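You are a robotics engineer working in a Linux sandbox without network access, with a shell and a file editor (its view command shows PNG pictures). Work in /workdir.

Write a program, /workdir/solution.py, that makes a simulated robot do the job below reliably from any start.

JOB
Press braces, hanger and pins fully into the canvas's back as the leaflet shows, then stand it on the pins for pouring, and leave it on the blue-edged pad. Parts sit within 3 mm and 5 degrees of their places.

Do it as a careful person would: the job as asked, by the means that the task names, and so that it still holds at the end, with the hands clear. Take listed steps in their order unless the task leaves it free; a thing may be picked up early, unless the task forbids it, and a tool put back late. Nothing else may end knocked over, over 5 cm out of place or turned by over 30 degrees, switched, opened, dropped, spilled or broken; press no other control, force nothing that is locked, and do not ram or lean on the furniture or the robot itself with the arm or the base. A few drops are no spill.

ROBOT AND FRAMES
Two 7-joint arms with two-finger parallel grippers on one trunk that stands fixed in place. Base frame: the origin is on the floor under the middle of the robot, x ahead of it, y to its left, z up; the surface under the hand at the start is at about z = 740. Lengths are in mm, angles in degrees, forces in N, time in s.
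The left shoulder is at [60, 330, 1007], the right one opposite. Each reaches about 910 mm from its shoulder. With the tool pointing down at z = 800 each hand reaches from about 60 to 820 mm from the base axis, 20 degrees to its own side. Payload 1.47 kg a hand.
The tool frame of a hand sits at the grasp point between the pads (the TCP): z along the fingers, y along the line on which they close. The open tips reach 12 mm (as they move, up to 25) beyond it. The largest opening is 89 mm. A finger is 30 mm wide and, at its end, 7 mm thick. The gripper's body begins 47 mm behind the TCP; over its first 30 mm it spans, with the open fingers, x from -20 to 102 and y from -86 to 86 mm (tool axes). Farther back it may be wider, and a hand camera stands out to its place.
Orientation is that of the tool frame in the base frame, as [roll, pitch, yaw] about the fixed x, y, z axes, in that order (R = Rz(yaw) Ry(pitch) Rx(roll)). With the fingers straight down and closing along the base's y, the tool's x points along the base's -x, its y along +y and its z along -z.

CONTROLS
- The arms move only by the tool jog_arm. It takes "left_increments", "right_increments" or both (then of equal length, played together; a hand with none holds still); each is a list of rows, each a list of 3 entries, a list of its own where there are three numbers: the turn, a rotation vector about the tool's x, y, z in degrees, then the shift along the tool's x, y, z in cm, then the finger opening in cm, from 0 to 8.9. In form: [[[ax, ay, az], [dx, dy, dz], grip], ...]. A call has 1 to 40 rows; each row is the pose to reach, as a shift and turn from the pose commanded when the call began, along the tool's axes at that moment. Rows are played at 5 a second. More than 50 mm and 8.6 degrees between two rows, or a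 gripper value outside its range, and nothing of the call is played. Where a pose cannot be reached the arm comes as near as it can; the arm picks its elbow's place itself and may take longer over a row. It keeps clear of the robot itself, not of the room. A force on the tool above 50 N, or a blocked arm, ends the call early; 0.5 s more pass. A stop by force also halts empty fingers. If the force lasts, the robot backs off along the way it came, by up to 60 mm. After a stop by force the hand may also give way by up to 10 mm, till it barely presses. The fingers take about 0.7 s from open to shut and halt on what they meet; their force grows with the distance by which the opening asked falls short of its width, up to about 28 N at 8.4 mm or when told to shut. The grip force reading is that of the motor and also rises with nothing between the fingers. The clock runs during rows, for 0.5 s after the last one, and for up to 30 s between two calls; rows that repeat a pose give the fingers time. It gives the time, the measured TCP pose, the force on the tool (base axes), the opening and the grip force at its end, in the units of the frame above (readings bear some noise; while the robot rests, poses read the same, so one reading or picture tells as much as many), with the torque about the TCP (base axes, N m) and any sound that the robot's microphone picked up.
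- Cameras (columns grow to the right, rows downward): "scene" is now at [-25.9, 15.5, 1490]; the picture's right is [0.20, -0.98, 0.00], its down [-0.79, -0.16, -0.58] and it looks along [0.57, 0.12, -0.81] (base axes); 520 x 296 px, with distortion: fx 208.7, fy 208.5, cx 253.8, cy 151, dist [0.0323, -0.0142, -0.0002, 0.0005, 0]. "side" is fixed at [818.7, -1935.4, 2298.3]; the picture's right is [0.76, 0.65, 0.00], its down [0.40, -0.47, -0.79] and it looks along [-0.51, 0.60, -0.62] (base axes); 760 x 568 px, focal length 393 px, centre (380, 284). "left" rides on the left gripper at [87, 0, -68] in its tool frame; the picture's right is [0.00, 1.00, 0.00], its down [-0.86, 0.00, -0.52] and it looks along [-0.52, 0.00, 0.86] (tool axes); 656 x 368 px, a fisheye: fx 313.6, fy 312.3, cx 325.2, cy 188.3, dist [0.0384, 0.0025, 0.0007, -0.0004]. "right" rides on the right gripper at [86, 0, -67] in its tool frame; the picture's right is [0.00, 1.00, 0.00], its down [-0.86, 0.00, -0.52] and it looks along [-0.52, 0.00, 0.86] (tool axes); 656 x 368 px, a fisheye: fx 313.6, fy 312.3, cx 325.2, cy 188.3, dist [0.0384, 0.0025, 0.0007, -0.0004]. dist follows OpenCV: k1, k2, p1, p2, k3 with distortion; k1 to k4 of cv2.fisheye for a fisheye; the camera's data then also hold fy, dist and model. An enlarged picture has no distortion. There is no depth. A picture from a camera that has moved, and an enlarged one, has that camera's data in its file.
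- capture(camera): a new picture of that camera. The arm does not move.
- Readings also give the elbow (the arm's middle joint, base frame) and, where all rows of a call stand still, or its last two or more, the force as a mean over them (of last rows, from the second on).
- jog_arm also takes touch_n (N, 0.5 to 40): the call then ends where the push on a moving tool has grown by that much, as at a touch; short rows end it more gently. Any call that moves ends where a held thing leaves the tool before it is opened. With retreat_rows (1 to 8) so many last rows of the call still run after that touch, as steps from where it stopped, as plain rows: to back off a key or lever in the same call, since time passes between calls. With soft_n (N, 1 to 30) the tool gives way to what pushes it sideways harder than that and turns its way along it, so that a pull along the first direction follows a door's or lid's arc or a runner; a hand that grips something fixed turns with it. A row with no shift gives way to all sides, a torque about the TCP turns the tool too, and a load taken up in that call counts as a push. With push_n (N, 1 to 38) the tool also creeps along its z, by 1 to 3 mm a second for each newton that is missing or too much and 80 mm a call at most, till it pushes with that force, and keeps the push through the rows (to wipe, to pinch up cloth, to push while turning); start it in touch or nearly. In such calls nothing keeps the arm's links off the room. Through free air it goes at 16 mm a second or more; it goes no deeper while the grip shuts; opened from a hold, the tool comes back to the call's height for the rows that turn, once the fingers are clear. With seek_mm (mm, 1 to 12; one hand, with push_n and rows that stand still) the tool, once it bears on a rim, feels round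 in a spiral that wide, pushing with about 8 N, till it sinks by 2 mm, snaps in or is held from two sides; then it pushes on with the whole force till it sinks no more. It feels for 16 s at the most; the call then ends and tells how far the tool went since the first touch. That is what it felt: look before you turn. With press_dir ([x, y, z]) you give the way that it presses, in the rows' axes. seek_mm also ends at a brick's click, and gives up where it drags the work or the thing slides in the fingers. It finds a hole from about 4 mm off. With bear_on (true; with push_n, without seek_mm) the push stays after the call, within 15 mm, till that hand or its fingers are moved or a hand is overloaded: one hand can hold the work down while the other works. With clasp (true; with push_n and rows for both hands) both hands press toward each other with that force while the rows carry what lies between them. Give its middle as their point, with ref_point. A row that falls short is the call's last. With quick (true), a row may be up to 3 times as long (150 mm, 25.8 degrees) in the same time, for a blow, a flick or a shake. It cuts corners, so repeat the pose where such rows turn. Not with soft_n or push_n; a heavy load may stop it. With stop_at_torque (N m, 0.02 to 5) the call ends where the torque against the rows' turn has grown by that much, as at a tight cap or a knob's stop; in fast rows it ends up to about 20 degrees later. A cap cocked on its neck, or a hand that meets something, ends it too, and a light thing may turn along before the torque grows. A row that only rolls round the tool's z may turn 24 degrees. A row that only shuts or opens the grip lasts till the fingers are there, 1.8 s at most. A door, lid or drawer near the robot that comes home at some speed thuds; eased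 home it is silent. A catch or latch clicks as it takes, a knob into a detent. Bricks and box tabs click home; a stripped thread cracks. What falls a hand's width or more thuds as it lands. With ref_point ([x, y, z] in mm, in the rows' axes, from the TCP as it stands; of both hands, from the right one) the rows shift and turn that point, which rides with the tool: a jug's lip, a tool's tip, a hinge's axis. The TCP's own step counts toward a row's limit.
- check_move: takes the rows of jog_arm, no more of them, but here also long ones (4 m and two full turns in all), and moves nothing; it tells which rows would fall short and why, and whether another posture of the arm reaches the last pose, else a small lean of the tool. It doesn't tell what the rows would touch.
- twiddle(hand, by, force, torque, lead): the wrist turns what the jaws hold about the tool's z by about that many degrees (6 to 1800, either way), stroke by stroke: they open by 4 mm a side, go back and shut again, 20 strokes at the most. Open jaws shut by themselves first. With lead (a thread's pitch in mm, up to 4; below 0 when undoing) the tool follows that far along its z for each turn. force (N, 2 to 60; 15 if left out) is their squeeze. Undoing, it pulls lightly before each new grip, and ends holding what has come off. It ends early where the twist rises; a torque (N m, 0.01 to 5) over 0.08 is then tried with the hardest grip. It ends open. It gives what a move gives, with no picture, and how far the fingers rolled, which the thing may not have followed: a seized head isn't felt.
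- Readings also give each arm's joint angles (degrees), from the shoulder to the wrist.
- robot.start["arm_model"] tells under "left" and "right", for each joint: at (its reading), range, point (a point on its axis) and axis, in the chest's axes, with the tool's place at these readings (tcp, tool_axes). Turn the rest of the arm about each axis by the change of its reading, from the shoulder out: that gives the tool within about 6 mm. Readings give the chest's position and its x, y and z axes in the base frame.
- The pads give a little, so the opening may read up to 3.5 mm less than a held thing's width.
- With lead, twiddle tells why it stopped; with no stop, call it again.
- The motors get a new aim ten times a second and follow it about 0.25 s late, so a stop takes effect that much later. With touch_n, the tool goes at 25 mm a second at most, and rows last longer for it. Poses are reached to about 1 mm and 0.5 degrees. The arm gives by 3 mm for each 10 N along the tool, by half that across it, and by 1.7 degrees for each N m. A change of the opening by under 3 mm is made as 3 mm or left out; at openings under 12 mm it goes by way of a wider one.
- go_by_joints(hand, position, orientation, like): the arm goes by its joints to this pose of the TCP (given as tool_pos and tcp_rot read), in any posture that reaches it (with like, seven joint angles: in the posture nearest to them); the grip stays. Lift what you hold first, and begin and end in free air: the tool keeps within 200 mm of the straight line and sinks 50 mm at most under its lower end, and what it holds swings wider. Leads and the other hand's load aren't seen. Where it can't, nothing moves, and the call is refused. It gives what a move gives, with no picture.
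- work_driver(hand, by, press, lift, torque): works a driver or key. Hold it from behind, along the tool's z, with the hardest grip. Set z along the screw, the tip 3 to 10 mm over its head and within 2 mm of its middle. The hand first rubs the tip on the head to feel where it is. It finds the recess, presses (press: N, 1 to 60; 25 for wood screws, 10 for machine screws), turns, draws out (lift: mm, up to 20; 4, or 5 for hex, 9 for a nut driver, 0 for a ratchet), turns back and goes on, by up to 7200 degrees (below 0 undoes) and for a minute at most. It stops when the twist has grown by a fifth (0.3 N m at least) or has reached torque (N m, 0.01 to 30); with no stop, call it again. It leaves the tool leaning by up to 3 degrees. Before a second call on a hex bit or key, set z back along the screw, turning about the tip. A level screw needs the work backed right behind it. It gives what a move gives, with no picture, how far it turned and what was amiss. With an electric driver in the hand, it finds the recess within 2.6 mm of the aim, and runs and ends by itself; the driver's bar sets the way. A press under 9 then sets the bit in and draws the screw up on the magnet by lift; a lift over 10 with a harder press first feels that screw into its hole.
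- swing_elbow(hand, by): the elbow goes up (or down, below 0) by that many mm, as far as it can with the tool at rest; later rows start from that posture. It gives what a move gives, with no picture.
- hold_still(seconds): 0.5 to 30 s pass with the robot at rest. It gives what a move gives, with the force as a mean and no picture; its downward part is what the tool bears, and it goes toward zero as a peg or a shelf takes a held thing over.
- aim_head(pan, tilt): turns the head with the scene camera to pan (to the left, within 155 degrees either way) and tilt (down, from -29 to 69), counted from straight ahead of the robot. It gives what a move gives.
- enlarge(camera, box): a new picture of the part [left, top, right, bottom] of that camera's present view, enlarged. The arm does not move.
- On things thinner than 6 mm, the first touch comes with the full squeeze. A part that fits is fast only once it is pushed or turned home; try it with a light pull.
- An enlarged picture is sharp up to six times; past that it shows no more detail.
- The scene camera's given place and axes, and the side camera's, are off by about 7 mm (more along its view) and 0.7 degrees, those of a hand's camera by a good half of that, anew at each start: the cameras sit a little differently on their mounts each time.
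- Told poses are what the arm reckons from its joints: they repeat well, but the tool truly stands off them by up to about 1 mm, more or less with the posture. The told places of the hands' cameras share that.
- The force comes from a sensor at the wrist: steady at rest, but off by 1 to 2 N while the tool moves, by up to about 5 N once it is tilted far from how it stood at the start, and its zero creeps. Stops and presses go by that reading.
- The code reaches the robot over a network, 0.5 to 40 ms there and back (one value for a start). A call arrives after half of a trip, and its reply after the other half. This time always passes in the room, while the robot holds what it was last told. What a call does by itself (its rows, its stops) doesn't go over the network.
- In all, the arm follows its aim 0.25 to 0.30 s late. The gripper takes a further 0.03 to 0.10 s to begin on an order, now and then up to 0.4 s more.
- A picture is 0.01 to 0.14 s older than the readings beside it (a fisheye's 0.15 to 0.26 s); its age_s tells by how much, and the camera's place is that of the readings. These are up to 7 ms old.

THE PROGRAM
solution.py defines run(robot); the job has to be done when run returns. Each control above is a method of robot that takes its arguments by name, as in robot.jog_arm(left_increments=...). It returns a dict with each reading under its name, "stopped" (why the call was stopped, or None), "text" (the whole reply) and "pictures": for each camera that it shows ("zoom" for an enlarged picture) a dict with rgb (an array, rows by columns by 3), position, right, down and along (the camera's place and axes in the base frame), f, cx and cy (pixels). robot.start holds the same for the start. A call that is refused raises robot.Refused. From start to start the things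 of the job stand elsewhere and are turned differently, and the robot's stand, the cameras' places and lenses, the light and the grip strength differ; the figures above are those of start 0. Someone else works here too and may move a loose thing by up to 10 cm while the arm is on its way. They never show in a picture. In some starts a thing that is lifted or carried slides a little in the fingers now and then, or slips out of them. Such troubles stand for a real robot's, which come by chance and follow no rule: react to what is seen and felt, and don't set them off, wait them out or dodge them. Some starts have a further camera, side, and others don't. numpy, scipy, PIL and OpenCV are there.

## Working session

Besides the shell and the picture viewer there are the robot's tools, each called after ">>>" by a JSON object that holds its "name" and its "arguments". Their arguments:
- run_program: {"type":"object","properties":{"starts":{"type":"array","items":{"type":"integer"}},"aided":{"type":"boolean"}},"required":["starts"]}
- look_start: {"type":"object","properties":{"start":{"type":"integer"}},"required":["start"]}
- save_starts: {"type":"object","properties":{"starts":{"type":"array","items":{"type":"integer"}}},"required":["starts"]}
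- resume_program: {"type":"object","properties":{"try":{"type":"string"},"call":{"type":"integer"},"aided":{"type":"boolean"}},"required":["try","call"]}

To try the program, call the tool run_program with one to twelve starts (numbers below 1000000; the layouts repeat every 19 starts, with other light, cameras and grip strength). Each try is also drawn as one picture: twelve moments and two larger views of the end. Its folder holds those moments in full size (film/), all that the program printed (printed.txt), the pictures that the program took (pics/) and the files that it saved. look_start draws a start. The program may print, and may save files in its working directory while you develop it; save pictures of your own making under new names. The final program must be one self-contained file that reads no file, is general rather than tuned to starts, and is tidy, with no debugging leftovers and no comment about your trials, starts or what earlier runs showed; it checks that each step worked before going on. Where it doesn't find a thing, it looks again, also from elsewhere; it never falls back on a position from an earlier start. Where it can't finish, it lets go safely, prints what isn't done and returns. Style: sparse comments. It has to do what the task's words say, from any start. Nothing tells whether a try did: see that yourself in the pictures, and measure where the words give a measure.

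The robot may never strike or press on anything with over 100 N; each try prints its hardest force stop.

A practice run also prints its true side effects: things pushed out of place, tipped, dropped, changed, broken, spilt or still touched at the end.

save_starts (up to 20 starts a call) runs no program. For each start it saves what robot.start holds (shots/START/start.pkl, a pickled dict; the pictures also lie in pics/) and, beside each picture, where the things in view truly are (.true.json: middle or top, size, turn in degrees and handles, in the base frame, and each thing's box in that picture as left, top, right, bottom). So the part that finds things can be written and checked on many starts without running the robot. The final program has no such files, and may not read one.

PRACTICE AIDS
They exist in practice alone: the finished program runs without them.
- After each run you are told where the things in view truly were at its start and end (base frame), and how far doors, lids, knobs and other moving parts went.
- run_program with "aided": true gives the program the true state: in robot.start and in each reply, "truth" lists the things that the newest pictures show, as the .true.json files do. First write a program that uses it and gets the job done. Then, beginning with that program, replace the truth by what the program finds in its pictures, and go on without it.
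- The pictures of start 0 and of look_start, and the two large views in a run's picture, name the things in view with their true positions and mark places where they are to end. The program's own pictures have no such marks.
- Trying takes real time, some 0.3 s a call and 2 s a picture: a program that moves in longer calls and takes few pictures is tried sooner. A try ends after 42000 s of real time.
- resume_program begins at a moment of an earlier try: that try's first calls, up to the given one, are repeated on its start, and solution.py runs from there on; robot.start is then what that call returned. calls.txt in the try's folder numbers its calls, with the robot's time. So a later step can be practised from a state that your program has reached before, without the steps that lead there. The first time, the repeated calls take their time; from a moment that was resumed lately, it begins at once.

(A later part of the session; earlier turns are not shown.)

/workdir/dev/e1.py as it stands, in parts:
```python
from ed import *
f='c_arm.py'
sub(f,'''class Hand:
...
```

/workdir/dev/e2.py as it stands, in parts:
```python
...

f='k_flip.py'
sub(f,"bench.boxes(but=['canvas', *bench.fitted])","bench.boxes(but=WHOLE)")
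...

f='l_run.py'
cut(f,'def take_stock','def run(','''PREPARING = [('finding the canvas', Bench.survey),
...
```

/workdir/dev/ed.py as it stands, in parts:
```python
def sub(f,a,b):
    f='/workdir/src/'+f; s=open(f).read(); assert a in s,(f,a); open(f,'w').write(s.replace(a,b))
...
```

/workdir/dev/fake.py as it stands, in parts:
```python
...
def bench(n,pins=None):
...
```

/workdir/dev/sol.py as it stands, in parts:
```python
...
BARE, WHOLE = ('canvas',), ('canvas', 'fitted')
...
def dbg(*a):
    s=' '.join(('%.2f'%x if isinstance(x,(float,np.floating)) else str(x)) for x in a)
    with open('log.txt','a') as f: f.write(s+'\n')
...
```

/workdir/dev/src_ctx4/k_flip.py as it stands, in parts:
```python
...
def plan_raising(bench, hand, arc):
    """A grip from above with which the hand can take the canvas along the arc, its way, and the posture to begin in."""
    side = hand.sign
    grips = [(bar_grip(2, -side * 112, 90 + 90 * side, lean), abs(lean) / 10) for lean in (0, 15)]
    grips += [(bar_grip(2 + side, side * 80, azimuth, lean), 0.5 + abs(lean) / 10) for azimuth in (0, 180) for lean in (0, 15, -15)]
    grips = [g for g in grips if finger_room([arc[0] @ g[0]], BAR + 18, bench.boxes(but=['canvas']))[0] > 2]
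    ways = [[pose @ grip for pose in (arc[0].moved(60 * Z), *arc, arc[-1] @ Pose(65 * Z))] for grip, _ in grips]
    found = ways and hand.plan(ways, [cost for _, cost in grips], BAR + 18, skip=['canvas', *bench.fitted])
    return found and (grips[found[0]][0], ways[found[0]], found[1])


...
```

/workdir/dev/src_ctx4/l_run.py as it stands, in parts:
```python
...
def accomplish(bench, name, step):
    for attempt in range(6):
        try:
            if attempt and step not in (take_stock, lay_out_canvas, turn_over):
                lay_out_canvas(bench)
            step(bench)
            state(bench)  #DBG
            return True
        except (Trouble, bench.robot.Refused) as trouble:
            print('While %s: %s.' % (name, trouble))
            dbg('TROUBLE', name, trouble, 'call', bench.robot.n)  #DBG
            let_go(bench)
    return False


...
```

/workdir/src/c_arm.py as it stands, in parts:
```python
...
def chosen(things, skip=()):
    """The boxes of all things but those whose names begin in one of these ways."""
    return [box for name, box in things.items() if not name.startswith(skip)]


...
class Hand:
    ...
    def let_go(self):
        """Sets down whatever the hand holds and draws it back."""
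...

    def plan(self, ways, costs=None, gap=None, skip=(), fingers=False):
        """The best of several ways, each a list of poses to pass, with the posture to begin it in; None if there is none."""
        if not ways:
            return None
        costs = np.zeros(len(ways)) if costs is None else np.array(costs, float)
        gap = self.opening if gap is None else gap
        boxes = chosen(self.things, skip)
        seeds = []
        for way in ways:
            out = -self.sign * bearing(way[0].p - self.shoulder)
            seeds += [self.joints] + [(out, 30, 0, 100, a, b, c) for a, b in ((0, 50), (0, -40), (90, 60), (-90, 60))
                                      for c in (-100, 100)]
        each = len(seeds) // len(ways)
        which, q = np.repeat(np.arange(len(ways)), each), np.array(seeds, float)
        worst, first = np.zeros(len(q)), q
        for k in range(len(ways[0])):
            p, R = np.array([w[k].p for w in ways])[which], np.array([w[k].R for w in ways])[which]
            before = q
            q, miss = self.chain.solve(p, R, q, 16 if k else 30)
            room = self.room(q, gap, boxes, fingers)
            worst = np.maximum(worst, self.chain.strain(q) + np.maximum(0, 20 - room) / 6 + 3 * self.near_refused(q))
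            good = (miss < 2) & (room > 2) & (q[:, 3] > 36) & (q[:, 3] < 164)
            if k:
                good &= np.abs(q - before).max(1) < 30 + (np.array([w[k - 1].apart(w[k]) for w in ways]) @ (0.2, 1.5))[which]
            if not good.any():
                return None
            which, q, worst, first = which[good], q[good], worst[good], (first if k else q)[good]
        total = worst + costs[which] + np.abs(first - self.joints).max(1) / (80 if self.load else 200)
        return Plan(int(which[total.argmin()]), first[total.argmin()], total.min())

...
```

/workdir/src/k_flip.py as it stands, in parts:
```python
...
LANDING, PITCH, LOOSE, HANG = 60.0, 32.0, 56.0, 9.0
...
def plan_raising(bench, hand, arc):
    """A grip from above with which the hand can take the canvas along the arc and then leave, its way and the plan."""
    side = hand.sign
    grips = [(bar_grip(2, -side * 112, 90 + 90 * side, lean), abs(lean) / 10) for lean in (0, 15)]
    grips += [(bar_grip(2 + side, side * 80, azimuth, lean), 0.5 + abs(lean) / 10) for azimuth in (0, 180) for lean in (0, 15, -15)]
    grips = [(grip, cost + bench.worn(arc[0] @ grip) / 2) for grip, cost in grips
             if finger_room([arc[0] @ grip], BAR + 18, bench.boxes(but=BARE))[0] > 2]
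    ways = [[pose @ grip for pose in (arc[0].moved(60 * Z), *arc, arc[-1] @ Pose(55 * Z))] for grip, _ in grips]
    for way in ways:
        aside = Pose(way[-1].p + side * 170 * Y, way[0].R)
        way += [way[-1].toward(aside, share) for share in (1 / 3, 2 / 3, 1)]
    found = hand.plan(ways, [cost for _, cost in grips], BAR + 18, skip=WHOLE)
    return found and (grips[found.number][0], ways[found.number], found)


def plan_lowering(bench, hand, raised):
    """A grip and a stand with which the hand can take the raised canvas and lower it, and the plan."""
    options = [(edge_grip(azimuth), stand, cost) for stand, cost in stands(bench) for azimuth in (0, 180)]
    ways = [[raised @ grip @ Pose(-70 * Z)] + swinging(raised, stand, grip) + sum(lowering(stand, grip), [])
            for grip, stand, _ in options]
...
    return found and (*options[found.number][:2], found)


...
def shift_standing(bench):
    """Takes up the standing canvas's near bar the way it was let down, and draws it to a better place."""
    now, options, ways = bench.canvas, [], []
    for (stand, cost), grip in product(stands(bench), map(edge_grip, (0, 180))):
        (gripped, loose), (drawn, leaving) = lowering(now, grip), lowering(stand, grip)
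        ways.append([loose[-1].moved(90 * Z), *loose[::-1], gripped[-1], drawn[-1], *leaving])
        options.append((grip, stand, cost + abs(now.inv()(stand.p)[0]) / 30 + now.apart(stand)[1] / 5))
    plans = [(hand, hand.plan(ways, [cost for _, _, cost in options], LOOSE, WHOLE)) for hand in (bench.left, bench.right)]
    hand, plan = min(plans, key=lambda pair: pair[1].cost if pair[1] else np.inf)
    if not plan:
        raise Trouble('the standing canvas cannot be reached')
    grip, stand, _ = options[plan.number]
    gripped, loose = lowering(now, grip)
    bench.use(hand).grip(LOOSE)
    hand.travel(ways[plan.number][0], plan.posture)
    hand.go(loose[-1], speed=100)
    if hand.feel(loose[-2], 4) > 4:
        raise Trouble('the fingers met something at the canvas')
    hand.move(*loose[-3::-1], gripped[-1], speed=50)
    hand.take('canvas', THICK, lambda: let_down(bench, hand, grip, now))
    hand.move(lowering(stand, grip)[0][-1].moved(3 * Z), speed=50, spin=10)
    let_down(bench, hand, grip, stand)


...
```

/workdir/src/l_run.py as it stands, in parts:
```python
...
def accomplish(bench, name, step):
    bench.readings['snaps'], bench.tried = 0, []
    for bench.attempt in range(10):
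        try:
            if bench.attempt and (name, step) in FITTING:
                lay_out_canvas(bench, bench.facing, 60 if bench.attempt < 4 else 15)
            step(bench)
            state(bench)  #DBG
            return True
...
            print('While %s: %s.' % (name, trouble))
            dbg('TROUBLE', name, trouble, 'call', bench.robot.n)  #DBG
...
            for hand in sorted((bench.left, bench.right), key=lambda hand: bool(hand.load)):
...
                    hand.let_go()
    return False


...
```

```bash
cd /workdir && cd dev && cat > /tmp/e.py <<'EOF'
from ed import *
sub('c_arm.py','''        costs = np.zeros(len(ways)) if costs is None else np.array(costs, float)
''','''        if not ways:
            return None
        costs = np.zeros(len(ways)) if costs is None else np.array(costs, float)
''')
sub('c_arm.py',"def plan(self, ways, costs=None, gap=None, skip=(), fingers=False, avoid=()):","def plan(self, ways, costs=None, gap=None, skip=(), fingers=False):")
sub('c_arm.py',"chosen(self.things, skip) + list(avoid)","chosen(self.things, skip)")
sub('k_flip.py',"found = ways and hand.plan(ways, [cost for _, cost in grips]","found = hand.plan(ways, [cost for _, cost in grips]")
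sub('k_flip.py',"found = ways and hand.plan(ways, [cost for _, _, cost in options], LOOSE, skip=WHOLE)","found = hand.plan(ways, [cost for _, _, cost in options], LOOSE, skip=WHOLE)")
sub('k_flip.py',"(hand, ways and hand.plan(","(hand, hand.plan(")
sub('l_run.py',"""        except (Trouble, bench.robot.Refused) as trouble:""","""        except Exception as trouble:""")
sub('l_run.py',"""            dbg('TROUBLE', name, trouble, 'call', bench.robot.n)  #DBG
""","""            dbg('TROUBLE', name, trouble, 'call', bench.robot.n)  #DBG
            if not isinstance(trouble, (Trouble, bench.robot.Refused)): import traceback; print(traceback.format_exc())  #DBG
""")
sub('l_run.py',"""                hand.let_go()
""","""                with suppress(Trouble, bench.robot.Refused):
                    hand.let_go()
""")
EOF
./py /tmp/e.py && cd .. && grep -n "avoid" src/*.py; cat src/e_sight_pin.py; python3 dev/build.py dev/exp_drop.py
```

```text
# A pin's frame: origin under its flange, z toward its head. The profile gives radius and height.
PIN_PROFILE = np.array([(0, 0), (9.1, 0), (9.1, 3.05), (5.95, 5.85), (6.4, 21.8), (10.8, 26.8), (11.2, 31.0),
                        (10.5, 31.75), (0, 31.75)])
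PIN_HEIGHT, NEEDLE, FLANGE, HEAD, HEAD_MIDDLE = 31.75, 11.2, 18.2, 22.4, 29.4
PIN_RIMS = np.array([r * heading(a) + z * Z for r, z in [(0, -NEEDLE), *PIN_PROFILE[[1, 6]]] for a in range(0, 360, 20)])


def redness(rgb):
    """High for red, but not for wood or magenta."""
    r, g, b = np.moveaxis(rgb, -1, 0)
    red = np.minimum(r - 2 * g + b, np.maximum(r + g / 2 - 2 * b, 0)) / (r + g + 25)
    return red - np.median(red[red < 0.2])


def off_pin(points):
    """How far points in a pin's frame lie outside its body."""
    q = np.stack([np.hypot(points[..., 0], points[..., 1]), points[..., 2]], -1)[..., None, :]
    a, step = PIN_PROFILE[:-1], np.diff(PIN_PROFILE, axis=0)
    share = np.clip(((q - a) * step).sum(-1) / (step ** 2).sum(1), 0, 1)
    distance = np.linalg.norm(q - a - share[..., None] * step, axis=-1).min(-1)
    inside = q[..., 0, 0] < np.interp(q[..., 0, 1], PIN_PROFILE[1:-1, 1], PIN_PROFILE[1:-1, 0], left=-1, right=-1)
    return np.where(inside, -distance, distance)


@lru_cache(maxsize=8)
def red_rims(picture, glint):
    """The rims of red things, and where these are not just the borders of a glint of that many pixels."""
    red = (cv2.GaussianBlur(redness(picture.rgb), (0, 0), 1.0) > 0.11).astype(np.uint8)
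    whole = cv2.morphologyEx(red, cv2.MORPH_CLOSE, cv2.getStructuringElement(cv2.MORPH_ELLIPSE, (glint, glint)))
    outside = cv2.dilate(1 - whole, np.ones((3, 3)))
    return cv2.findContours(red, cv2.RETR_EXTERNAL, cv2.CHAIN_APPROX_NONE)[0], outside


def red_rays(picture, place, radius, count):
    """Lines of sight along the rims of red things near a place."""
    scale = picture.f / norm(place - picture.camera.p)
    rims, outside = red_rims(picture, 2 * int(1.2 * scale) + 1)
    rims = [r[:, 0] for r in rims if len(r) > 25 * scale]
    if not rims:
        return np.zeros((0, 3))
    uv = np.vstack(rims)
    tangent = np.vstack([np.roll(r, -3, 0) - np.roll(r, 3, 0) for r in rims]) + 1e-6
    near = np.linalg.norm(uv - picture.project(place), axis=1) < radius * scale
    keep = np.flatnonzero(near * outside[uv[:, 1], uv[:, 0]] * picture.shows(uv))
    if not len(keep):
        return np.zeros((0, 3))
    keep = keep[::-(-len(keep) // count)]
    uv, tangent = uv[keep], tangent[keep]
    outward = tangent[:, ::-1] * (-1, 1) / np.linalg.norm(tangent, axis=1, keepdims=True)
    span = np.clip(0.6 * scale, 2.5, 4)
    offsets = np.linspace(-span, span, 17)
    probes = uv[:, None] + offsets[:, None] * outward[:, None]
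    rgb = picture.sample(probes)
    contrast = rgb[:, :1] - rgb[:, -1:]
    share = np.clip(((rgb - rgb[:, -1:]) * contrast).sum(2) / ((contrast ** 2).sum(2) + 1e-6), 0, 1)
    rays = picture.rays(uv + (span * 17 / 16 * (2 * share.mean(1) - 1))[:, None] * outward)[picture.shows(probes).all(1)]
    return rays / np.linalg.norm(rays, axis=1, keepdims=True)


def pin_misses(pin, eyes, rays):
    """By how much each line of sight misses the pin's rim."""
    eyes, rays = pin.inv()(eyes), rays @ pin.R
    depth = ((Z * PIN_HEIGHT / 2 - eyes) * rays).sum(1)
    for span in (20, 2.5, 0.3):
        depths = depth[:, None] + np.linspace(-span, span, 17)
        off = off_pin(eyes[:, None] + depths[..., None] * rays[:, None])
        depth = depths[np.arange(len(rays)), off.argmin(1)]
    return off.min(1), eyes + depth[:, None] * rays


def fit_pin(pictures, start, doubt, count=130):
    """Fits a pin to the red rims in the pictures; tells its pose, and the share of those rims that it explains."""
    rays = [red_rays(p, pin_middle(start), 28, count) for p in pictures]
    eyes = np.vstack([np.tile(p.camera.p, (len(r), 1)) for p, r in zip(pictures, rays)])
    rays, doubt, by = np.vstack(rays), np.array(doubt, float), np.zeros(6)
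    if len(rays) < 15:
        return start, 0.0

    def pose(by):
        return nudged(Pose(pin_middle(start), start.R), by) @ Pose(-Z * PIN_HEIGHT / 2)

    for reach in (6, 5, 4, 3, 2, 1.5, 1, 1, 0.7, 0.7, 0.5, 0.5):
        miss, touch = pin_misses(pose(by), eyes, rays)
        touch = pose(by)(touch)
        J = (off_pin(np.array([pose(by + 0.05 * d).inv()(touch) for d in np.eye(6)])) - miss).T / 0.05
        w = 1 / (1 + (miss / reach) ** 2) ** 2 / reach ** 2
        by = by - np.linalg.solve(J.T * w @ J + np.diag(doubt ** -2), J.T * w @ miss + by / doubt ** 2)
    miss = pin_misses(pose(by), eyes, rays)[0]
    return pose(by), float(np.mean(np.exp(-(miss / 0.8) ** 2) - (miss < -1.5)))


def lying_pin(middle, yaw, tilt=86.0):
    """A pin with its head toward the yaw."""
    return Pose(middle, turn(Z, yaw) @ turn(Y, tilt)) @ Pose(-Z * PIN_HEIGHT / 2)


def pin_middle(pin):
    return pin(Z * PIN_HEIGHT / 2)


def hide_pin(picture, pin, margin):
    picture.hide(pin([(HEAD / 2 + margin) * heading(a) + z * Z for a in range(0, 360, 20) for z in (-margin, PIN_HEIGHT + margin)]))


def find_pins(pictures, area):
    """The pins that lie or stand in an area, which has to be in at least two of the pictures; the plainest come first."""
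    grid = Grid(area.pose.moved(Z * 11), area.half, 2.0)
    spots, pins = [], []
    for picture in pictures:
        rgb, shown = picture.plan_view(grid)
        red = np.clip(redness(rgb) / 0.3, 0, 1) * shown
        spots += [(score, pose, picture) for score, pose
                  in search_patch(red, grid, within(15, 7), within(20, 14), 26, range(0, 180, 15), 7, 17) if score > 0.35]
    spots.sort(key=lambda spot: -spot[0])
    for least in (0.65, 0.35):
        for _, pose, picture in spots:
            uv = picture.project(pose.p)
            if not picture.shows(uv):
                continue
            starts = [lying_pin(picture.on_level(uv, TABLE + z), pose.yaw + a, tilt)
                      for z, tilt in ((11, 86), (22, 100)) for a in (0, 180)]
            starts += [lying_pin(picture.on_level(uv, TABLE + z), 0, tilt) for z, tilt in ((38, 0), (16, 180), (34, 180))]
            pin, share = max((fit_pin(pictures, s, (10, 10, 10, 25, 25, 0.01), 50) for s in starts), key=lambda fit: fit[1])
            dbg('pin', pin_middle(pin), bearing(pin.R[:, 2]), np.degrees(np.arccos(pin.R[2, 2])), share)  #DBG
            if share > least and -6 < pin(PIN_RIMS)[:, 2].min() - TABLE < 32:
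                pins.append(pin)
                for other in pictures:
                    hide_pin(other, pin, 0.5)
    return pins
```

>>> {"name": "run_program", "arguments": {"starts": [73,74,75,76,77,78,79,80,81,82,83,84], "aided": true}}

```text
start 73: the program ran to its end; ended at 1853 s after 1539 calls; force stops 0; side effects: pour pin on the floor; picture: runs/050_start73/film.png
truly, at the start (base frame, mm): blue-edged pad top [555.0, 20.0, 740.0], turned -90.0 degrees; pouring canvas middle [582.0, 75.0, 749.0], turned -94.0 degrees; long brace middle [496.0, 398.0, 765.0], turned 12.0 degrees; short brace middle [507.0, 343.0, 765.0], turned -78.0 degrees; sawtooth hanger middle [776.0, -264.0, 746.0], turned -3.0 degrees; red push pin middle [557.0, -363.0, 750.0], turned 109.0 degrees; red push pin middle [438.0, -310.0, 770.0], turned -1.0 degrees; red push pin middle [401.0, -302.0, 750.0], turned 73.0 degrees; red push pin middle [651.0, -244.0, 750.0], turned 150.0 degrees; pin block middle [530.0, -295.0, 750.0], turned -90.0 degrees; brace rest middle [501.0, 370.0, 750.0], turned -78.0 degrees; leaflet middle [849.0, 99.0, 873.0], turned -90.0 degrees
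truly, at the end (base frame, mm): blue-edged pad top [555.0, 20.0, 740.0], turned -90.0 degrees; pouring canvas middle [515.0, 16.0, 749.0], turned 90.0 degrees; long brace middle [515.0, 16.0, 753.0], turned -90.0 degrees; short brace middle [515.0, 16.0, 753.0], turned -90.0 degrees; sawtooth hanger middle [389.0, 15.0, 758.0], turned 90.0 degrees; red push pin middle [396.0, -144.0, 768.0], turned -45.0 degrees; red push pin middle [394.0, 174.0, 769.0], turned 43.0 degrees; red push pin middle [29.0, -300.0, 10.0], turned 66.0 degrees; red push pin middle [637.0, -142.0, 768.0], turned -90.0 degrees; brace rest middle [501.0, 370.0, 750.0], turned -78.0 degrees; pin block middle [530.0, -295.0, 750.0], turned -90.0 degrees
While fitting the long brace: the long brace slipped in the fingers.
While fitting the hanger: the hanger slipped in the fingers.
While fitting the third pin: the pin slipped in the fingers.
While fitting the fourth pin: no loose pin was found.
While fitting the fourth pin: no loose pin was found.
While fitting the fourth pin: no loose pin was found.
While fitting the fourth pin: no loose pin was found.
While fitting the fourth pin: no loose pin was found.
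While fitting the fourth pin: no loose pin was found.
While fitting the fourth pin: no loose pin was found.
While fitting the fourth pin: no loose pin was found.
While fitting the fourth pin: no loose pin was found.
While fitting the fourth pin: no loose pin was found.
Not done: fitting the fourth pin, checking the pins, standing the canvas on its pins.

start 74: the program ran to its end; ended at 1078 s after 800 calls; force stops 0; side effects: none; picture: runs/050_start74/film.png
truly, at the start (base frame, mm): blue-edged pad top [605.0, 120.0, 740.0], turned -90.0 degrees; pouring canvas middle [618.0, 134.0, 749.0], turned -171.0 degrees; long brace middle [601.0, 486.0, 765.0], turned -18.0 degrees; short brace middle [583.0, 433.0, 765.0], turned -108.0 degrees; sawtooth hanger middle [785.0, -250.0, 746.0], turned 113.0 degrees; red push pin middle [450.0, -319.0, 750.0], turned 172.0 degrees; red push pin middle [440.0, -219.0, 750.0], turned 146.0 degrees; red push pin middle [588.0, -281.0, 750.0], turned -84.0 degrees; red push pin middle [417.0, -143.0, 750.0], turned -109.0 degrees; pin block middle [580.0, -195.0, 750.0], turned -90.0 degrees; brace rest middle [592.0, 459.0, 750.0], turned -108.0 degrees
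truly, at the end (base frame, mm): blue-edged pad top [605.0, 120.0, 740.0], turned -90.0 degrees; pouring canvas middle [538.0, 89.0, 762.0], turned 90.0 degrees; long brace middle [553.0, 355.0, 753.0], turned -43.0 degrees; short brace middle [584.0, 434.0, 765.0], turned -108.0 degrees; sawtooth hanger middle [785.0, -250.0, 746.0], turned 113.0 degrees; red push pin middle [450.0, -319.0, 750.0], turned 172.0 degrees; red push pin middle [440.0, -219.0, 750.0], turned 146.0 degrees; red push pin middle [588.0, -281.0, 750.0], turned -84.0 degrees; red push pin middle [417.0, -143.0, 750.0], turned -109.0 degrees; brace rest middle [594.0, 461.0, 750.0], turned -109.0 degrees
While fitting the long brace: the long brace slipped in the fingers.
While fitting the long brace: the long brace was not found.
While fitting the long brace: the long brace was missed.
While fitting the long brace: the long brace is not where it was.
While fitting the long brace: the long brace was not found.
While fitting the long brace: the left hand did not get to its place (out of reach).
While fitting the long brace: the left hand did not get to its place (out of reach).
While fitting the long brace: the left hand did not get to its place (out of reach).
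While fitting the long brace: the left hand did not get to its place (out of reach).
While fitting the long brace: the canvas slipped in the fingers.
Not done: fitting the long brace, fitting the short brace, fitting the hanger, fitting the first pin, fitting the second pin, fitting the third pin, fitting the fourth pin, checking the pins, standing the canvas on its pins.

start 75: the program ran to its end; ended at 2007 s after 1517 calls; force stops 0; side effects: none; picture: runs/050_start75/film.png
truly, at the start (base frame, mm): blue-edged pad top [505.0, 20.0, 740.0], turned -90.0 degrees; pouring canvas middle [526.0, -2.0, 749.0], turned 14.0 degrees; long brace middle [490.0, 399.0, 765.0], turned -22.0 degrees; short brace middle [468.0, 347.0, 765.0], turned -112.0 degrees; sawtooth hanger middle [666.0, -235.0, 746.0], turned -43.0 degrees; red push pin middle [361.0, -269.0, 750.0], turned 109.0 degrees; red push pin middle [534.0, -381.0, 750.0], turned -92.0 degrees; red push pin middle [504.0, -430.0, 750.0], turned -35.0 degrees; red push pin middle [366.0, -322.0, 750.0], turned 85.0 degrees; pin block middle [480.0, -295.0, 750.0], turned -90.0 degrees; brace rest middle [479.0, 373.0, 750.0], turned -112.0 degrees; leaflet middle [848.0, 7.0, 873.0], turned -89.0 degrees
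truly, at the end (base frame, mm): blue-edged pad top [505.0, 20.0, 740.0], turned -90.0 degrees; pouring canvas middle [495.0, 53.0, 781.0], turned 90.0 degrees; long brace middle [495.0, 53.0, 777.0], turned -90.0 degrees; short brace middle [495.0, 53.0, 777.0], turned -90.0 degrees; sawtooth hanger middle [621.0, 53.0, 772.0], turned 90.0 degrees; red push pin middle [375.0, 212.0, 762.0], turned -73.0 degrees; red push pin middle [616.0, -106.0, 761.0], turned -61.0 degrees; red push pin middle [375.0, -106.0, 762.0], turned -94.0 degrees; red push pin middle [615.0, 212.0, 762.0], turned 94.0 degrees; brace rest middle [479.0, 373.0, 750.0], turned -112.0 degrees; pin block middle [480.0, -295.0, 750.0], turned -90.0 degrees
While fitting the long brace: the long brace slipped in the fingers.
While fitting the long brace: the long brace slipped in the fingers.
While fitting the long brace: the long brace is not where it was.
While fitting the short brace: the short brace slipped in the fingers.
While fitting the hanger: the hanger slipped in the fingers.
While fitting the second pin: the pin slipped in the fingers.
While fitting the second pin: the pin slipped in the fingers.
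While fitting the third pin: the pin slipped in the fingers.
While standing the canvas on its pins: the canvas slipped in the fingers.
While standing the canvas on its pins: the canvas slipped in the fingers.
The canvas stands on its pins on the pad.

start 76: the program ran to its end; ended at 1440 s after 1005 calls; force stops 0; side effects: none; picture: runs/050_start76/film.png
truly, at the start (base frame, mm): blue-edged pad top [555.0, 170.0, 740.0], turned -90.0 degrees; pouring canvas middle [537.0, 176.0, 749.0], turned 12.0 degrees; long brace middle [556.0, 511.0, 765.0], turned 17.0 degrees; short brace middle [572.0, 457.0, 765.0], turned -73.0 degrees; sawtooth hanger middle [658.0, -286.0, 746.0], turned 73.0 degrees; red push pin middle [465.0, -203.0, 750.0], turned -89.0 degrees; red push pin middle [653.0, -155.0, 750.0], turned -53.0 degrees; red push pin middle [625.0, -220.0, 750.0], turned -75.0 degrees; red push pin middle [493.0, -286.0, 750.0], turned -97.0 degrees; brace rest middle [564.0, 484.0, 750.0], turned -73.0 degrees; pin block middle [548.0, -138.0, 750.0], turned -97.0 degrees; leaflet middle [884.0, 271.0, 873.0], turned -85.0 degrees
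truly, at the end (base frame, mm): blue-edged pad top [555.0, 170.0, 740.0], turned -90.0 degrees; pouring canvas middle [474.0, 160.0, 749.0], turned 90.0 degrees; long brace middle [474.0, 160.0, 753.0], turned -90.0 degrees; short brace middle [473.0, 162.0, 761.0], turned 91.0 degrees; sawtooth hanger middle [658.0, -286.0, 746.0], turned 73.0 degrees; red push pin middle [465.0, -203.0, 750.0], turned -89.0 degrees; red push pin middle [653.0, -155.0, 750.0], turned -53.0 degrees; red push pin middle [625.0, -220.0, 750.0], turned -75.0 degrees; red push pin middle [493.0, -286.0, 750.0], turned -97.0 degrees; brace rest middle [564.0, 484.0, 750.0], turned -73.0 degrees
While fitting the long brace: the long brace slipped in the fingers.
While fitting the short brace: the short brace slipped in the fingers.
While fitting the short brace: the short brace slipped in the fingers.
While fitting the short brace: the short brace has shifted in the fingers.
While fitting the short brace: the short brace did not snap home.
While fitting the short brace: the short brace did not snap home.
While fitting the short brace: the short brace did not snap home.
While fitting the short brace: the short brace slipped in the fingers.
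While fitting the short brace: the short brace did not snap home.
While fitting the short brace: the short brace did not snap home.
While fitting the short brace: the short brace did not snap home.
Not done: fitting the short brace, fitting the hanger, fitting the first pin, fitting the second pin, fitting the third pin, fitting the fourth pin, checking the pins, standing the canvas on its pins.

start 77: the program ran to its end; ended at 1725 s after 1335 calls; force stops 1, the hardest at 50 N; side effects: none; picture: runs/050_start77/film.png
truly, at the start (base frame, mm): blue-edged pad top [505.0, 120.0, 740.0], turned -90.0 degrees; pouring canvas middle [490.0, 149.0, 749.0], turned 69.0 degrees; long brace middle [555.0, 501.0, 765.0], turned -19.0 degrees; short brace middle [536.0, 448.0, 765.0], turned -109.0 degrees; sawtooth hanger middle [444.0, -145.0, 746.0], turned -95.0 degrees; red push pin middle [328.0, -235.0, 750.0], turned -178.0 degrees; red push pin middle [375.0, -187.0, 750.0], turned -22.0 degrees; red push pin middle [712.0, -161.0, 750.0], turned -145.0 degrees; red push pin middle [510.0, -283.0, 750.0], turned -94.0 degrees; pin block middle [606.0, -149.0, 750.0], turned -97.0 degrees; brace rest middle [545.0, 475.0, 750.0], turned -109.0 degrees; leaflet middle [821.0, 145.0, 873.0], turned -90.0 degrees
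truly, at the end (base frame, mm): blue-edged pad top [505.0, 120.0, 740.0], turned -90.0 degrees; pouring canvas middle [497.0, 120.0, 781.0], turned 100.0 degrees; long brace middle [497.0, 120.0, 777.0], turned -80.0 degrees; short brace middle [497.0, 120.0, 777.0], turned 100.0 degrees; sawtooth hanger middle [621.0, 142.0, 772.0], turned 100.0 degrees; red push pin middle [643.0, -16.0, 762.0], turned -125.0 degrees; red push pin middle [587.0, 297.0, 761.0], turned -116.0 degrees; red push pin middle [350.0, 255.0, 762.0], turned -146.0 degrees; red push pin middle [406.0, -58.0, 761.0], turned -22.0 degrees; brace rest middle [545.0, 475.0, 750.0], turned -109.0 degrees
While fitting the short brace: the short brace slipped in the fingers.
While fitting the hanger: the hanger slipped in the fingers.
While fitting the hanger: the fingers met something over the hanger.
While fitting the first pin: the pin slipped in the fingers.
While fitting the fourth pin: the pin slipped in the fingers.
While fitting the fourth pin: the fingers met something over the pin.
While fitting the fourth pin: the pin slipped in the fingers.
The canvas stands on its pins on the pad.

start 78: the program ran to its end; ended at 2005 s after 1436 calls; force stops 2, the hardest at 50 N; side effects: none; picture: runs/050_start78/film.png
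truly, at the start (base frame, mm): blue-edged pad top [505.0, 20.0, 740.0], turned -90.0 degrees; pouring canvas middle [497.0, 17.0, 749.0], turned -6.0 degrees; long brace middle [413.0, 376.0, 765.0], turned 1.0 degrees; short brace middle [414.0, 320.0, 765.0], turned -89.0 degrees; sawtooth hanger middle [634.0, -292.0, 746.0], turned -119.0 degrees; red push pin middle [591.0, -378.0, 750.0], turned -71.0 degrees; red push pin middle [337.0, -270.0, 750.0], turned -157.0 degrees; red push pin middle [535.0, -386.0, 750.0], turned -62.0 degrees; red push pin middle [441.0, -428.0, 750.0], turned -139.0 degrees; pin block middle [480.0, -295.0, 750.0], turned -90.0 degrees; brace rest middle [414.0, 348.0, 750.0], turned -89.0 degrees
truly, at the end (base frame, mm): blue-edged pad top [505.0, 20.0, 740.0], turned -90.0 degrees; pouring canvas middle [492.0, -9.0, 781.0], turned 90.0 degrees; long brace middle [492.0, -9.0, 777.0], turned -90.0 degrees; short brace middle [492.0, -9.0, 777.0], turned -90.0 degrees; sawtooth hanger middle [618.0, -9.0, 772.0], turned 90.0 degrees; red push pin middle [613.0, -168.0, 762.0], turned -163.0 degrees; red push pin middle [613.0, 150.0, 762.0], turned -135.0 degrees; red push pin middle [372.0, 150.0, 762.0], turned -45.0 degrees; red push pin middle [372.0, -168.0, 762.0], turned -90.0 degrees; brace rest middle [414.0, 348.0, 750.0], turned -89.0 degrees; pin block middle [480.0, -295.0, 750.0], turned -90.0 degrees
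While fitting the long brace: the long brace slipped in the fingers.
While fitting the long brace: the long brace was not found.
While fitting the long brace: the long brace is not where it was.
While fitting the long brace: the long brace is not where it was.
While fitting the long brace: the long brace did not snap home.
While fitting the hanger: the hanger slipped in the fingers.
While standing the canvas on its pins: the canvas slipped in the fingers.
While standing the canvas on its pins: the canvas slipped in the fingers.
The canvas stands on its pins on the pad.

start 79: the program ran to its end; ended at 1238 s after 906 calls; force stops 1, the hardest at 50 N; side effects: none; picture: runs/050_start79/film.png
truly, at the start (base frame, mm): blue-edged pad top [655.0, -30.0, 740.0], turned -90.0 degrees; pouring canvas middle [664.0, -20.0, 749.0], turned -45.0 degrees; long brace middle [694.0, 327.0, 765.0], turned -2.0 degrees; short brace middle [691.0, 271.0, 765.0], turned -92.0 degrees; sawtooth hanger middle [534.0, -286.0, 746.0], turned 54.0 degrees; red push pin middle [676.0, -459.0, 750.0], turned -143.0 degrees; red push pin middle [758.0, -295.0, 750.0], turned -60.0 degrees; red push pin middle [498.0, -340.0, 750.0], turned -139.0 degrees; red push pin middle [525.0, -455.0, 750.0], turned -153.0 degrees; pin block middle [630.0, -345.0, 750.0], turned -90.0 degrees; brace rest middle [693.0, 299.0, 750.0], turned -92.0 degrees
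truly, at the end (base frame, mm): blue-edged pad top [655.0, -30.0, 740.0], turned -90.0 degrees; pouring canvas middle [645.0, -1.0, 781.0], turned 90.0 degrees; long brace middle [645.0, -1.0, 777.0], turned -90.0 degrees; short brace middle [645.0, -1.0, 777.0], turned -90.0 degrees; sawtooth hanger middle [771.0, 0.0, 772.0], turned 90.0 degrees; red push pin middle [765.0, 159.0, 761.0], turned -108.0 degrees; red push pin middle [766.0, -159.0, 762.0], turned 119.0 degrees; red push pin middle [524.0, 158.0, 762.0], turned -69.0 degrees; red push pin middle [525.0, -160.0, 761.0], turned 27.0 degrees; pin block middle [630.0, -345.0, 750.0], turned -90.0 degrees
While fitting the long brace: the long brace slipped in the fingers.
While fitting the short brace: the short brace slipped in the fingers.
While fitting the short brace: the short brace slipped in the fingers.
The canvas stands on its pins on the pad.

start 80: the program ran to its end; ended at 1334 s after 969 calls; force stops 0; side effects: none; picture: runs/050_start80/film.png
truly, at the start (base frame, mm): blue-edged pad top [655.0, 120.0, 740.0], turned -90.0 degrees; pouring canvas middle [647.0, 158.0, 749.0], turned -95.0 degrees; long brace middle [595.0, 469.0, 765.0], turned 4.0 degrees; short brace middle [599.0, 413.0, 765.0], turned -86.0 degrees; sawtooth hanger middle [487.0, -200.0, 746.0], turned -164.0 degrees; red push pin middle [715.0, -93.0, 757.0], turned 80.0 degrees; red push pin middle [597.0, -309.0, 750.0], turned -35.0 degrees; red push pin middle [791.0, -179.0, 750.0], turned -103.0 degrees; red push pin middle [507.0, -294.0, 750.0], turned -161.0 degrees; brace rest middle [597.0, 441.0, 750.0], turned -86.0 degrees; pin block middle [625.0, -159.0, 750.0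], turned -90.0 degrees
truly, at the end (base frame, mm): blue-edged pad top [655.0, 120.0, 740.0], turned -90.0 degrees; pouring canvas middle [646.0, 119.0, 782.0], turned 90.0 degrees; long brace middle [646.0, 119.0, 777.0], turned -90.0 degrees; short brace middle [646.0, 119.0, 777.0], turned -90.0 degrees; sawtooth hanger middle [772.0, 120.0, 772.0], turned 90.0 degrees; red push pin middle [524.0, 278.0, 762.0], turned -106.0 degrees; red push pin middle [765.0, 279.0, 762.0], turned -108.0 degrees; red push pin middle [767.0, -39.0, 762.0], turned -123.0 degrees; red push pin middle [526.0, -40.0, 761.0], turned -41.0 degrees; brace rest middle [597.0, 441.0, 750.0], turned -86.0 degrees
While laying out the canvas: the canvas slipped in the fingers.
While laying out the canvas: the canvas slipped in the fingers.
While fitting the long brace: the long brace slipped in the fingers.
While fitting the fourth pin: the pin slipped in the fingers.
The canvas stands on its pins on the pad.

start 81: the program ran to its end; ended at 1758 s after 1354 calls; force stops 1, the hardest at 50 N; side effects: none; picture: runs/050_start81/film.png
truly, at the start (base frame, mm): blue-edged pad top [655.0, 170.0, 740.0], turned -90.0 degrees; pouring canvas middle [699.0, 174.0, 749.0], turned -90.0 degrees; long brace middle [648.0, 516.0, 765.0], turned 15.0 degrees; short brace middle [663.0, 462.0, 765.0], turned -75.0 degrees; sawtooth hanger middle [738.0, -289.0, 746.0], turned -80.0 degrees; red push pin middle [548.0, -229.0, 750.0], turned 141.0 degrees; red push pin middle [758.0, -80.0, 750.0], turned 31.0 degrees; red push pin middle [580.0, -221.0, 750.0], turned -123.0 degrees; red push pin middle [621.0, -255.0, 750.0], turned -33.0 degrees;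 brace rest middle [656.0, 489.0, 750.0], turned -75.0 degrees
truly, at the end (base frame, mm): blue-edged pad top [655.0, 170.0, 740.0], turned -90.0 degrees; pouring canvas middle [645.0, 139.0, 781.0], turned 89.0 degrees; long brace middle [645.0, 139.0, 777.0], turned 89.0 degrees; short brace middle [645.0, 139.0, 777.0], turned -91.0 degrees; sawtooth hanger middle [771.0, 138.0, 772.0], turned 89.0 degrees; red push pin middle [527.0, 299.0, 762.0], turned -64.0 degrees; red push pin middle [768.0, 297.0, 762.0], turned -96.0 degrees; red push pin middle [764.0, -21.0, 762.0], turned -170.0 degrees; red push pin middle [523.0, -19.0, 762.0], turned -5.0 degrees; brace rest middle [656.0, 489.0, 750.0], turned -75.0 degrees
While laying out the canvas: the canvas slipped in the fingers.
While fitting the long brace: the long brace slipped in the fingers.
While fitting the first pin: the pin slipped in the fingers.
While fitting the first pin: the pin has shifted in the fingers.
While fitting the first pin: the fingers met something over the pin.
While fitting the second pin: the fingers met something over the pin.
While fitting the third pin: the fingers met something over the pin.
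While fitting the fourth pin: the canvas slipped in the fingers.
The canvas stands on its pins on the pad.

start 82: the program ran to its end; ended at 1945 s after 1583 calls; force stops 0; side effects: pour pin on the floor; picture: runs/050_start82/film.png
truly, at the start (base frame, mm): blue-edged pad top [705.0, 70.0, 740.0], turned -90.0 degrees; pouring canvas middle [665.0, 78.0, 749.0], turned 93.0 degrees; long brace middle [656.0, 422.0, 765.0], turned -2.0 degrees; short brace middle [654.0, 366.0, 765.0], turned -92.0 degrees; sawtooth hanger middle [810.0, -212.0, 746.0], turned 138.0 degrees; red push pin middle [527.0, -307.0, 750.0], turned -163.0 degrees; red push pin middle [650.0, -161.0, 750.0], turned 79.0 degrees; red push pin middle [593.0, -332.0, 750.0], turned -85.0 degrees; red push pin middle [572.0, -243.0, 750.0], turned -151.0 degrees; pin block middle [677.0, -234.0, 750.0], turned -93.0 degrees; brace rest middle [655.0, 394.0, 750.0], turned -92.0 degrees
truly, at the end (base frame, mm): blue-edged pad top [705.0, 70.0, 740.0], turned -90.0 degrees; pouring canvas middle [674.0, 129.0, 749.0], turned -180.0 degrees; long brace middle [674.0, 129.0, 753.0], turned 0.0 degrees; short brace middle [674.0, 129.0, 753.0], turned 0.0 degrees; sawtooth hanger middle [674.0, 3.0, 758.0], turned -180.0 degrees; red push pin middle [515.0, 9.0, 769.0], turned -95.0 degrees; red push pin middle [833.0, 9.0, 768.0], turned 94.0 degrees; red push pin middle [833.0, 250.0, 769.0], turned -120.0 degrees; red push pin middle [279.0, -227.0, 10.0], turned -26.0 degrees
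While fitting the long brace: the long brace slipped in the fingers.
While fitting the short brace: the short brace slipped in the fingers.
While fitting the hanger: the hanger slipped in the fingers.
While fitting the first pin: the pin slipped in the fingers.
While fitting the fourth pin: the pin slipped in the fingers.
While fitting the fourth pin: no loose pin was found.
While fitting the fourth pin: no loose pin was found.
While fitting the fourth pin: no loose pin was found.
While fitting the fourth pin: no loose pin was found.
While fitting the fourth pin: no loose pin was found.
While fitting the fourth pin: no loose pin was found.
While fitting the fourth pin: no loose pin was found.
While fitting the fourth pin: no loose pin was found.
While fitting the fourth pin: no loose pin was found.
Not done: fitting the fourth pin, checking the pins, standing the canvas on its pins.

start 83: the program ran to its end; ended at 1265 s after 899 calls; force stops 0; side effects: none; picture: runs/050_start83/film.png
truly, at the start (base frame, mm): blue-edged pad top [655.0, -30.0, 740.0], turned -90.0 degrees; pouring canvas middle [677.0, 31.0, 749.0], turned 179.0 degrees; long brace middle [633.0, 290.0, 765.0], turned 3.0 degrees; short brace middle [636.0, 234.0, 765.0], turned -87.0 degrees; sawtooth hanger middle [683.0, -508.0, 746.0], turned -43.0 degrees; red push pin middle [521.0, -414.0, 750.0], turned -178.0 degrees; red push pin middle [648.0, -354.0, 750.0], turned -170.0 degrees; red push pin middle [767.0, -302.0, 750.0], turned -118.0 degrees; red push pin middle [659.0, -390.0, 750.0], turned -51.0 degrees; brace rest middle [634.0, 262.0, 750.0], turned -87.0 degrees; pin block middle [548.0, -329.0, 750.0], turned -90.0 degrees
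truly, at the end (base frame, mm): blue-edged pad top [655.0, -30.0, 740.0], turned -90.0 degrees; pouring canvas middle [586.0, -30.0, 749.0], turned 90.0 degrees; long brace middle [577.0, 190.0, 745.0], turned 0.0 degrees; short brace middle [587.0, -68.0, 751.0], turned -180.0 degrees; sawtooth hanger middle [683.0, -508.0, 746.0], turned -43.0 degrees; red push pin middle [521.0, -414.0, 750.0], turned -178.0 degrees; red push pin middle [648.0, -354.0, 750.0], turned -170.0 degrees; red push pin middle [767.0, -302.0, 750.0], turned -118.0 degrees; red push pin middle [659.0, -390.0, 750.0], turned -51.0 degrees; pin block middle [548.0, -329.0, 750.0], turned -90.0 degrees
While fitting the long brace: the long brace slipped in the fingers.
While fitting the long brace: the long brace did not snap home.
While fitting the long brace: the long brace is not where it was.
While fitting the long brace: the long brace did not snap home.
While fitting the long brace: the canvas slipped in the fingers.
While fitting the long brace: the long brace did not snap home.
While fitting the long brace: the long brace was missed.
While fitting the long brace: the long brace did not snap home.
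While fitting the long brace: the long brace did not go into its pockets.
While fitting the long brace: the long brace did not go into its pockets.
Not done: fitting the long brace, fitting the short brace, fitting the hanger, fitting the first pin, fitting the second pin, fitting the third pin, fitting the fourth pin, checking the pins, standing the canvas on its pins.

start 84: the program ran to its end; ended at 1477 s after 1140 calls; force stops 0; side effects: none; picture: runs/050_start84/film.png
truly, at the start (base frame, mm): blue-edged pad top [605.0, 170.0, 740.0], turned -90.0 degrees; pouring canvas middle [604.0, 153.0, 749.0], turned 105.0 degrees; long brace middle [558.0, 542.0, 765.0], turned -22.0 degrees; short brace middle [538.0, 490.0, 765.0], turned -112.0 degrees; sawtooth hanger middle [629.0, -116.0, 746.0], turned -38.0 degrees; red push pin middle [719.0, -131.0, 750.0], turned 77.0 degrees; red push pin middle [592.0, -199.0, 757.0], turned -3.0 degrees; red push pin middle [474.0, -240.0, 750.0], turned -113.0 degrees; red push pin middle [418.0, -257.0, 750.0], turned -177.0 degrees; pin block middle [490.0, -148.0, 750.0], turned -91.0 degrees; brace rest middle [548.0, 516.0, 750.0], turned -112.0 degrees
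truly, at the end (base frame, mm): blue-edged pad top [605.0, 170.0, 740.0], turned -90.0 degrees; pouring canvas middle [592.0, 141.0, 781.0], turned 90.0 degrees; long brace middle [592.0, 141.0, 777.0], turned -90.0 degrees; short brace middle [592.0, 141.0, 777.0], turned -90.0 degrees; sawtooth hanger middle [718.0, 142.0, 772.0], turned 90.0 degrees; red push pin middle [471.0, 300.0, 762.0], turned -47.0 degrees; red push pin middle [713.0, -17.0, 761.0], turned -135.0 degrees; red push pin middle [712.0, 301.0, 762.0], turned -117.0 degrees; red push pin middle [472.0, -18.0, 762.0], turned 32.0 degrees; brace rest middle [548.0, 516.0, 750.0], turned -112.0 degrees
While fitting the hanger: the hanger slipped in the fingers.
While fitting the hanger: the fingers met something over the hanger.
While fitting the hanger: the fingers met something over the hanger.
While fitting the hanger: the fingers met something over the hanger.
The canvas stands on its pins on the pad.
```

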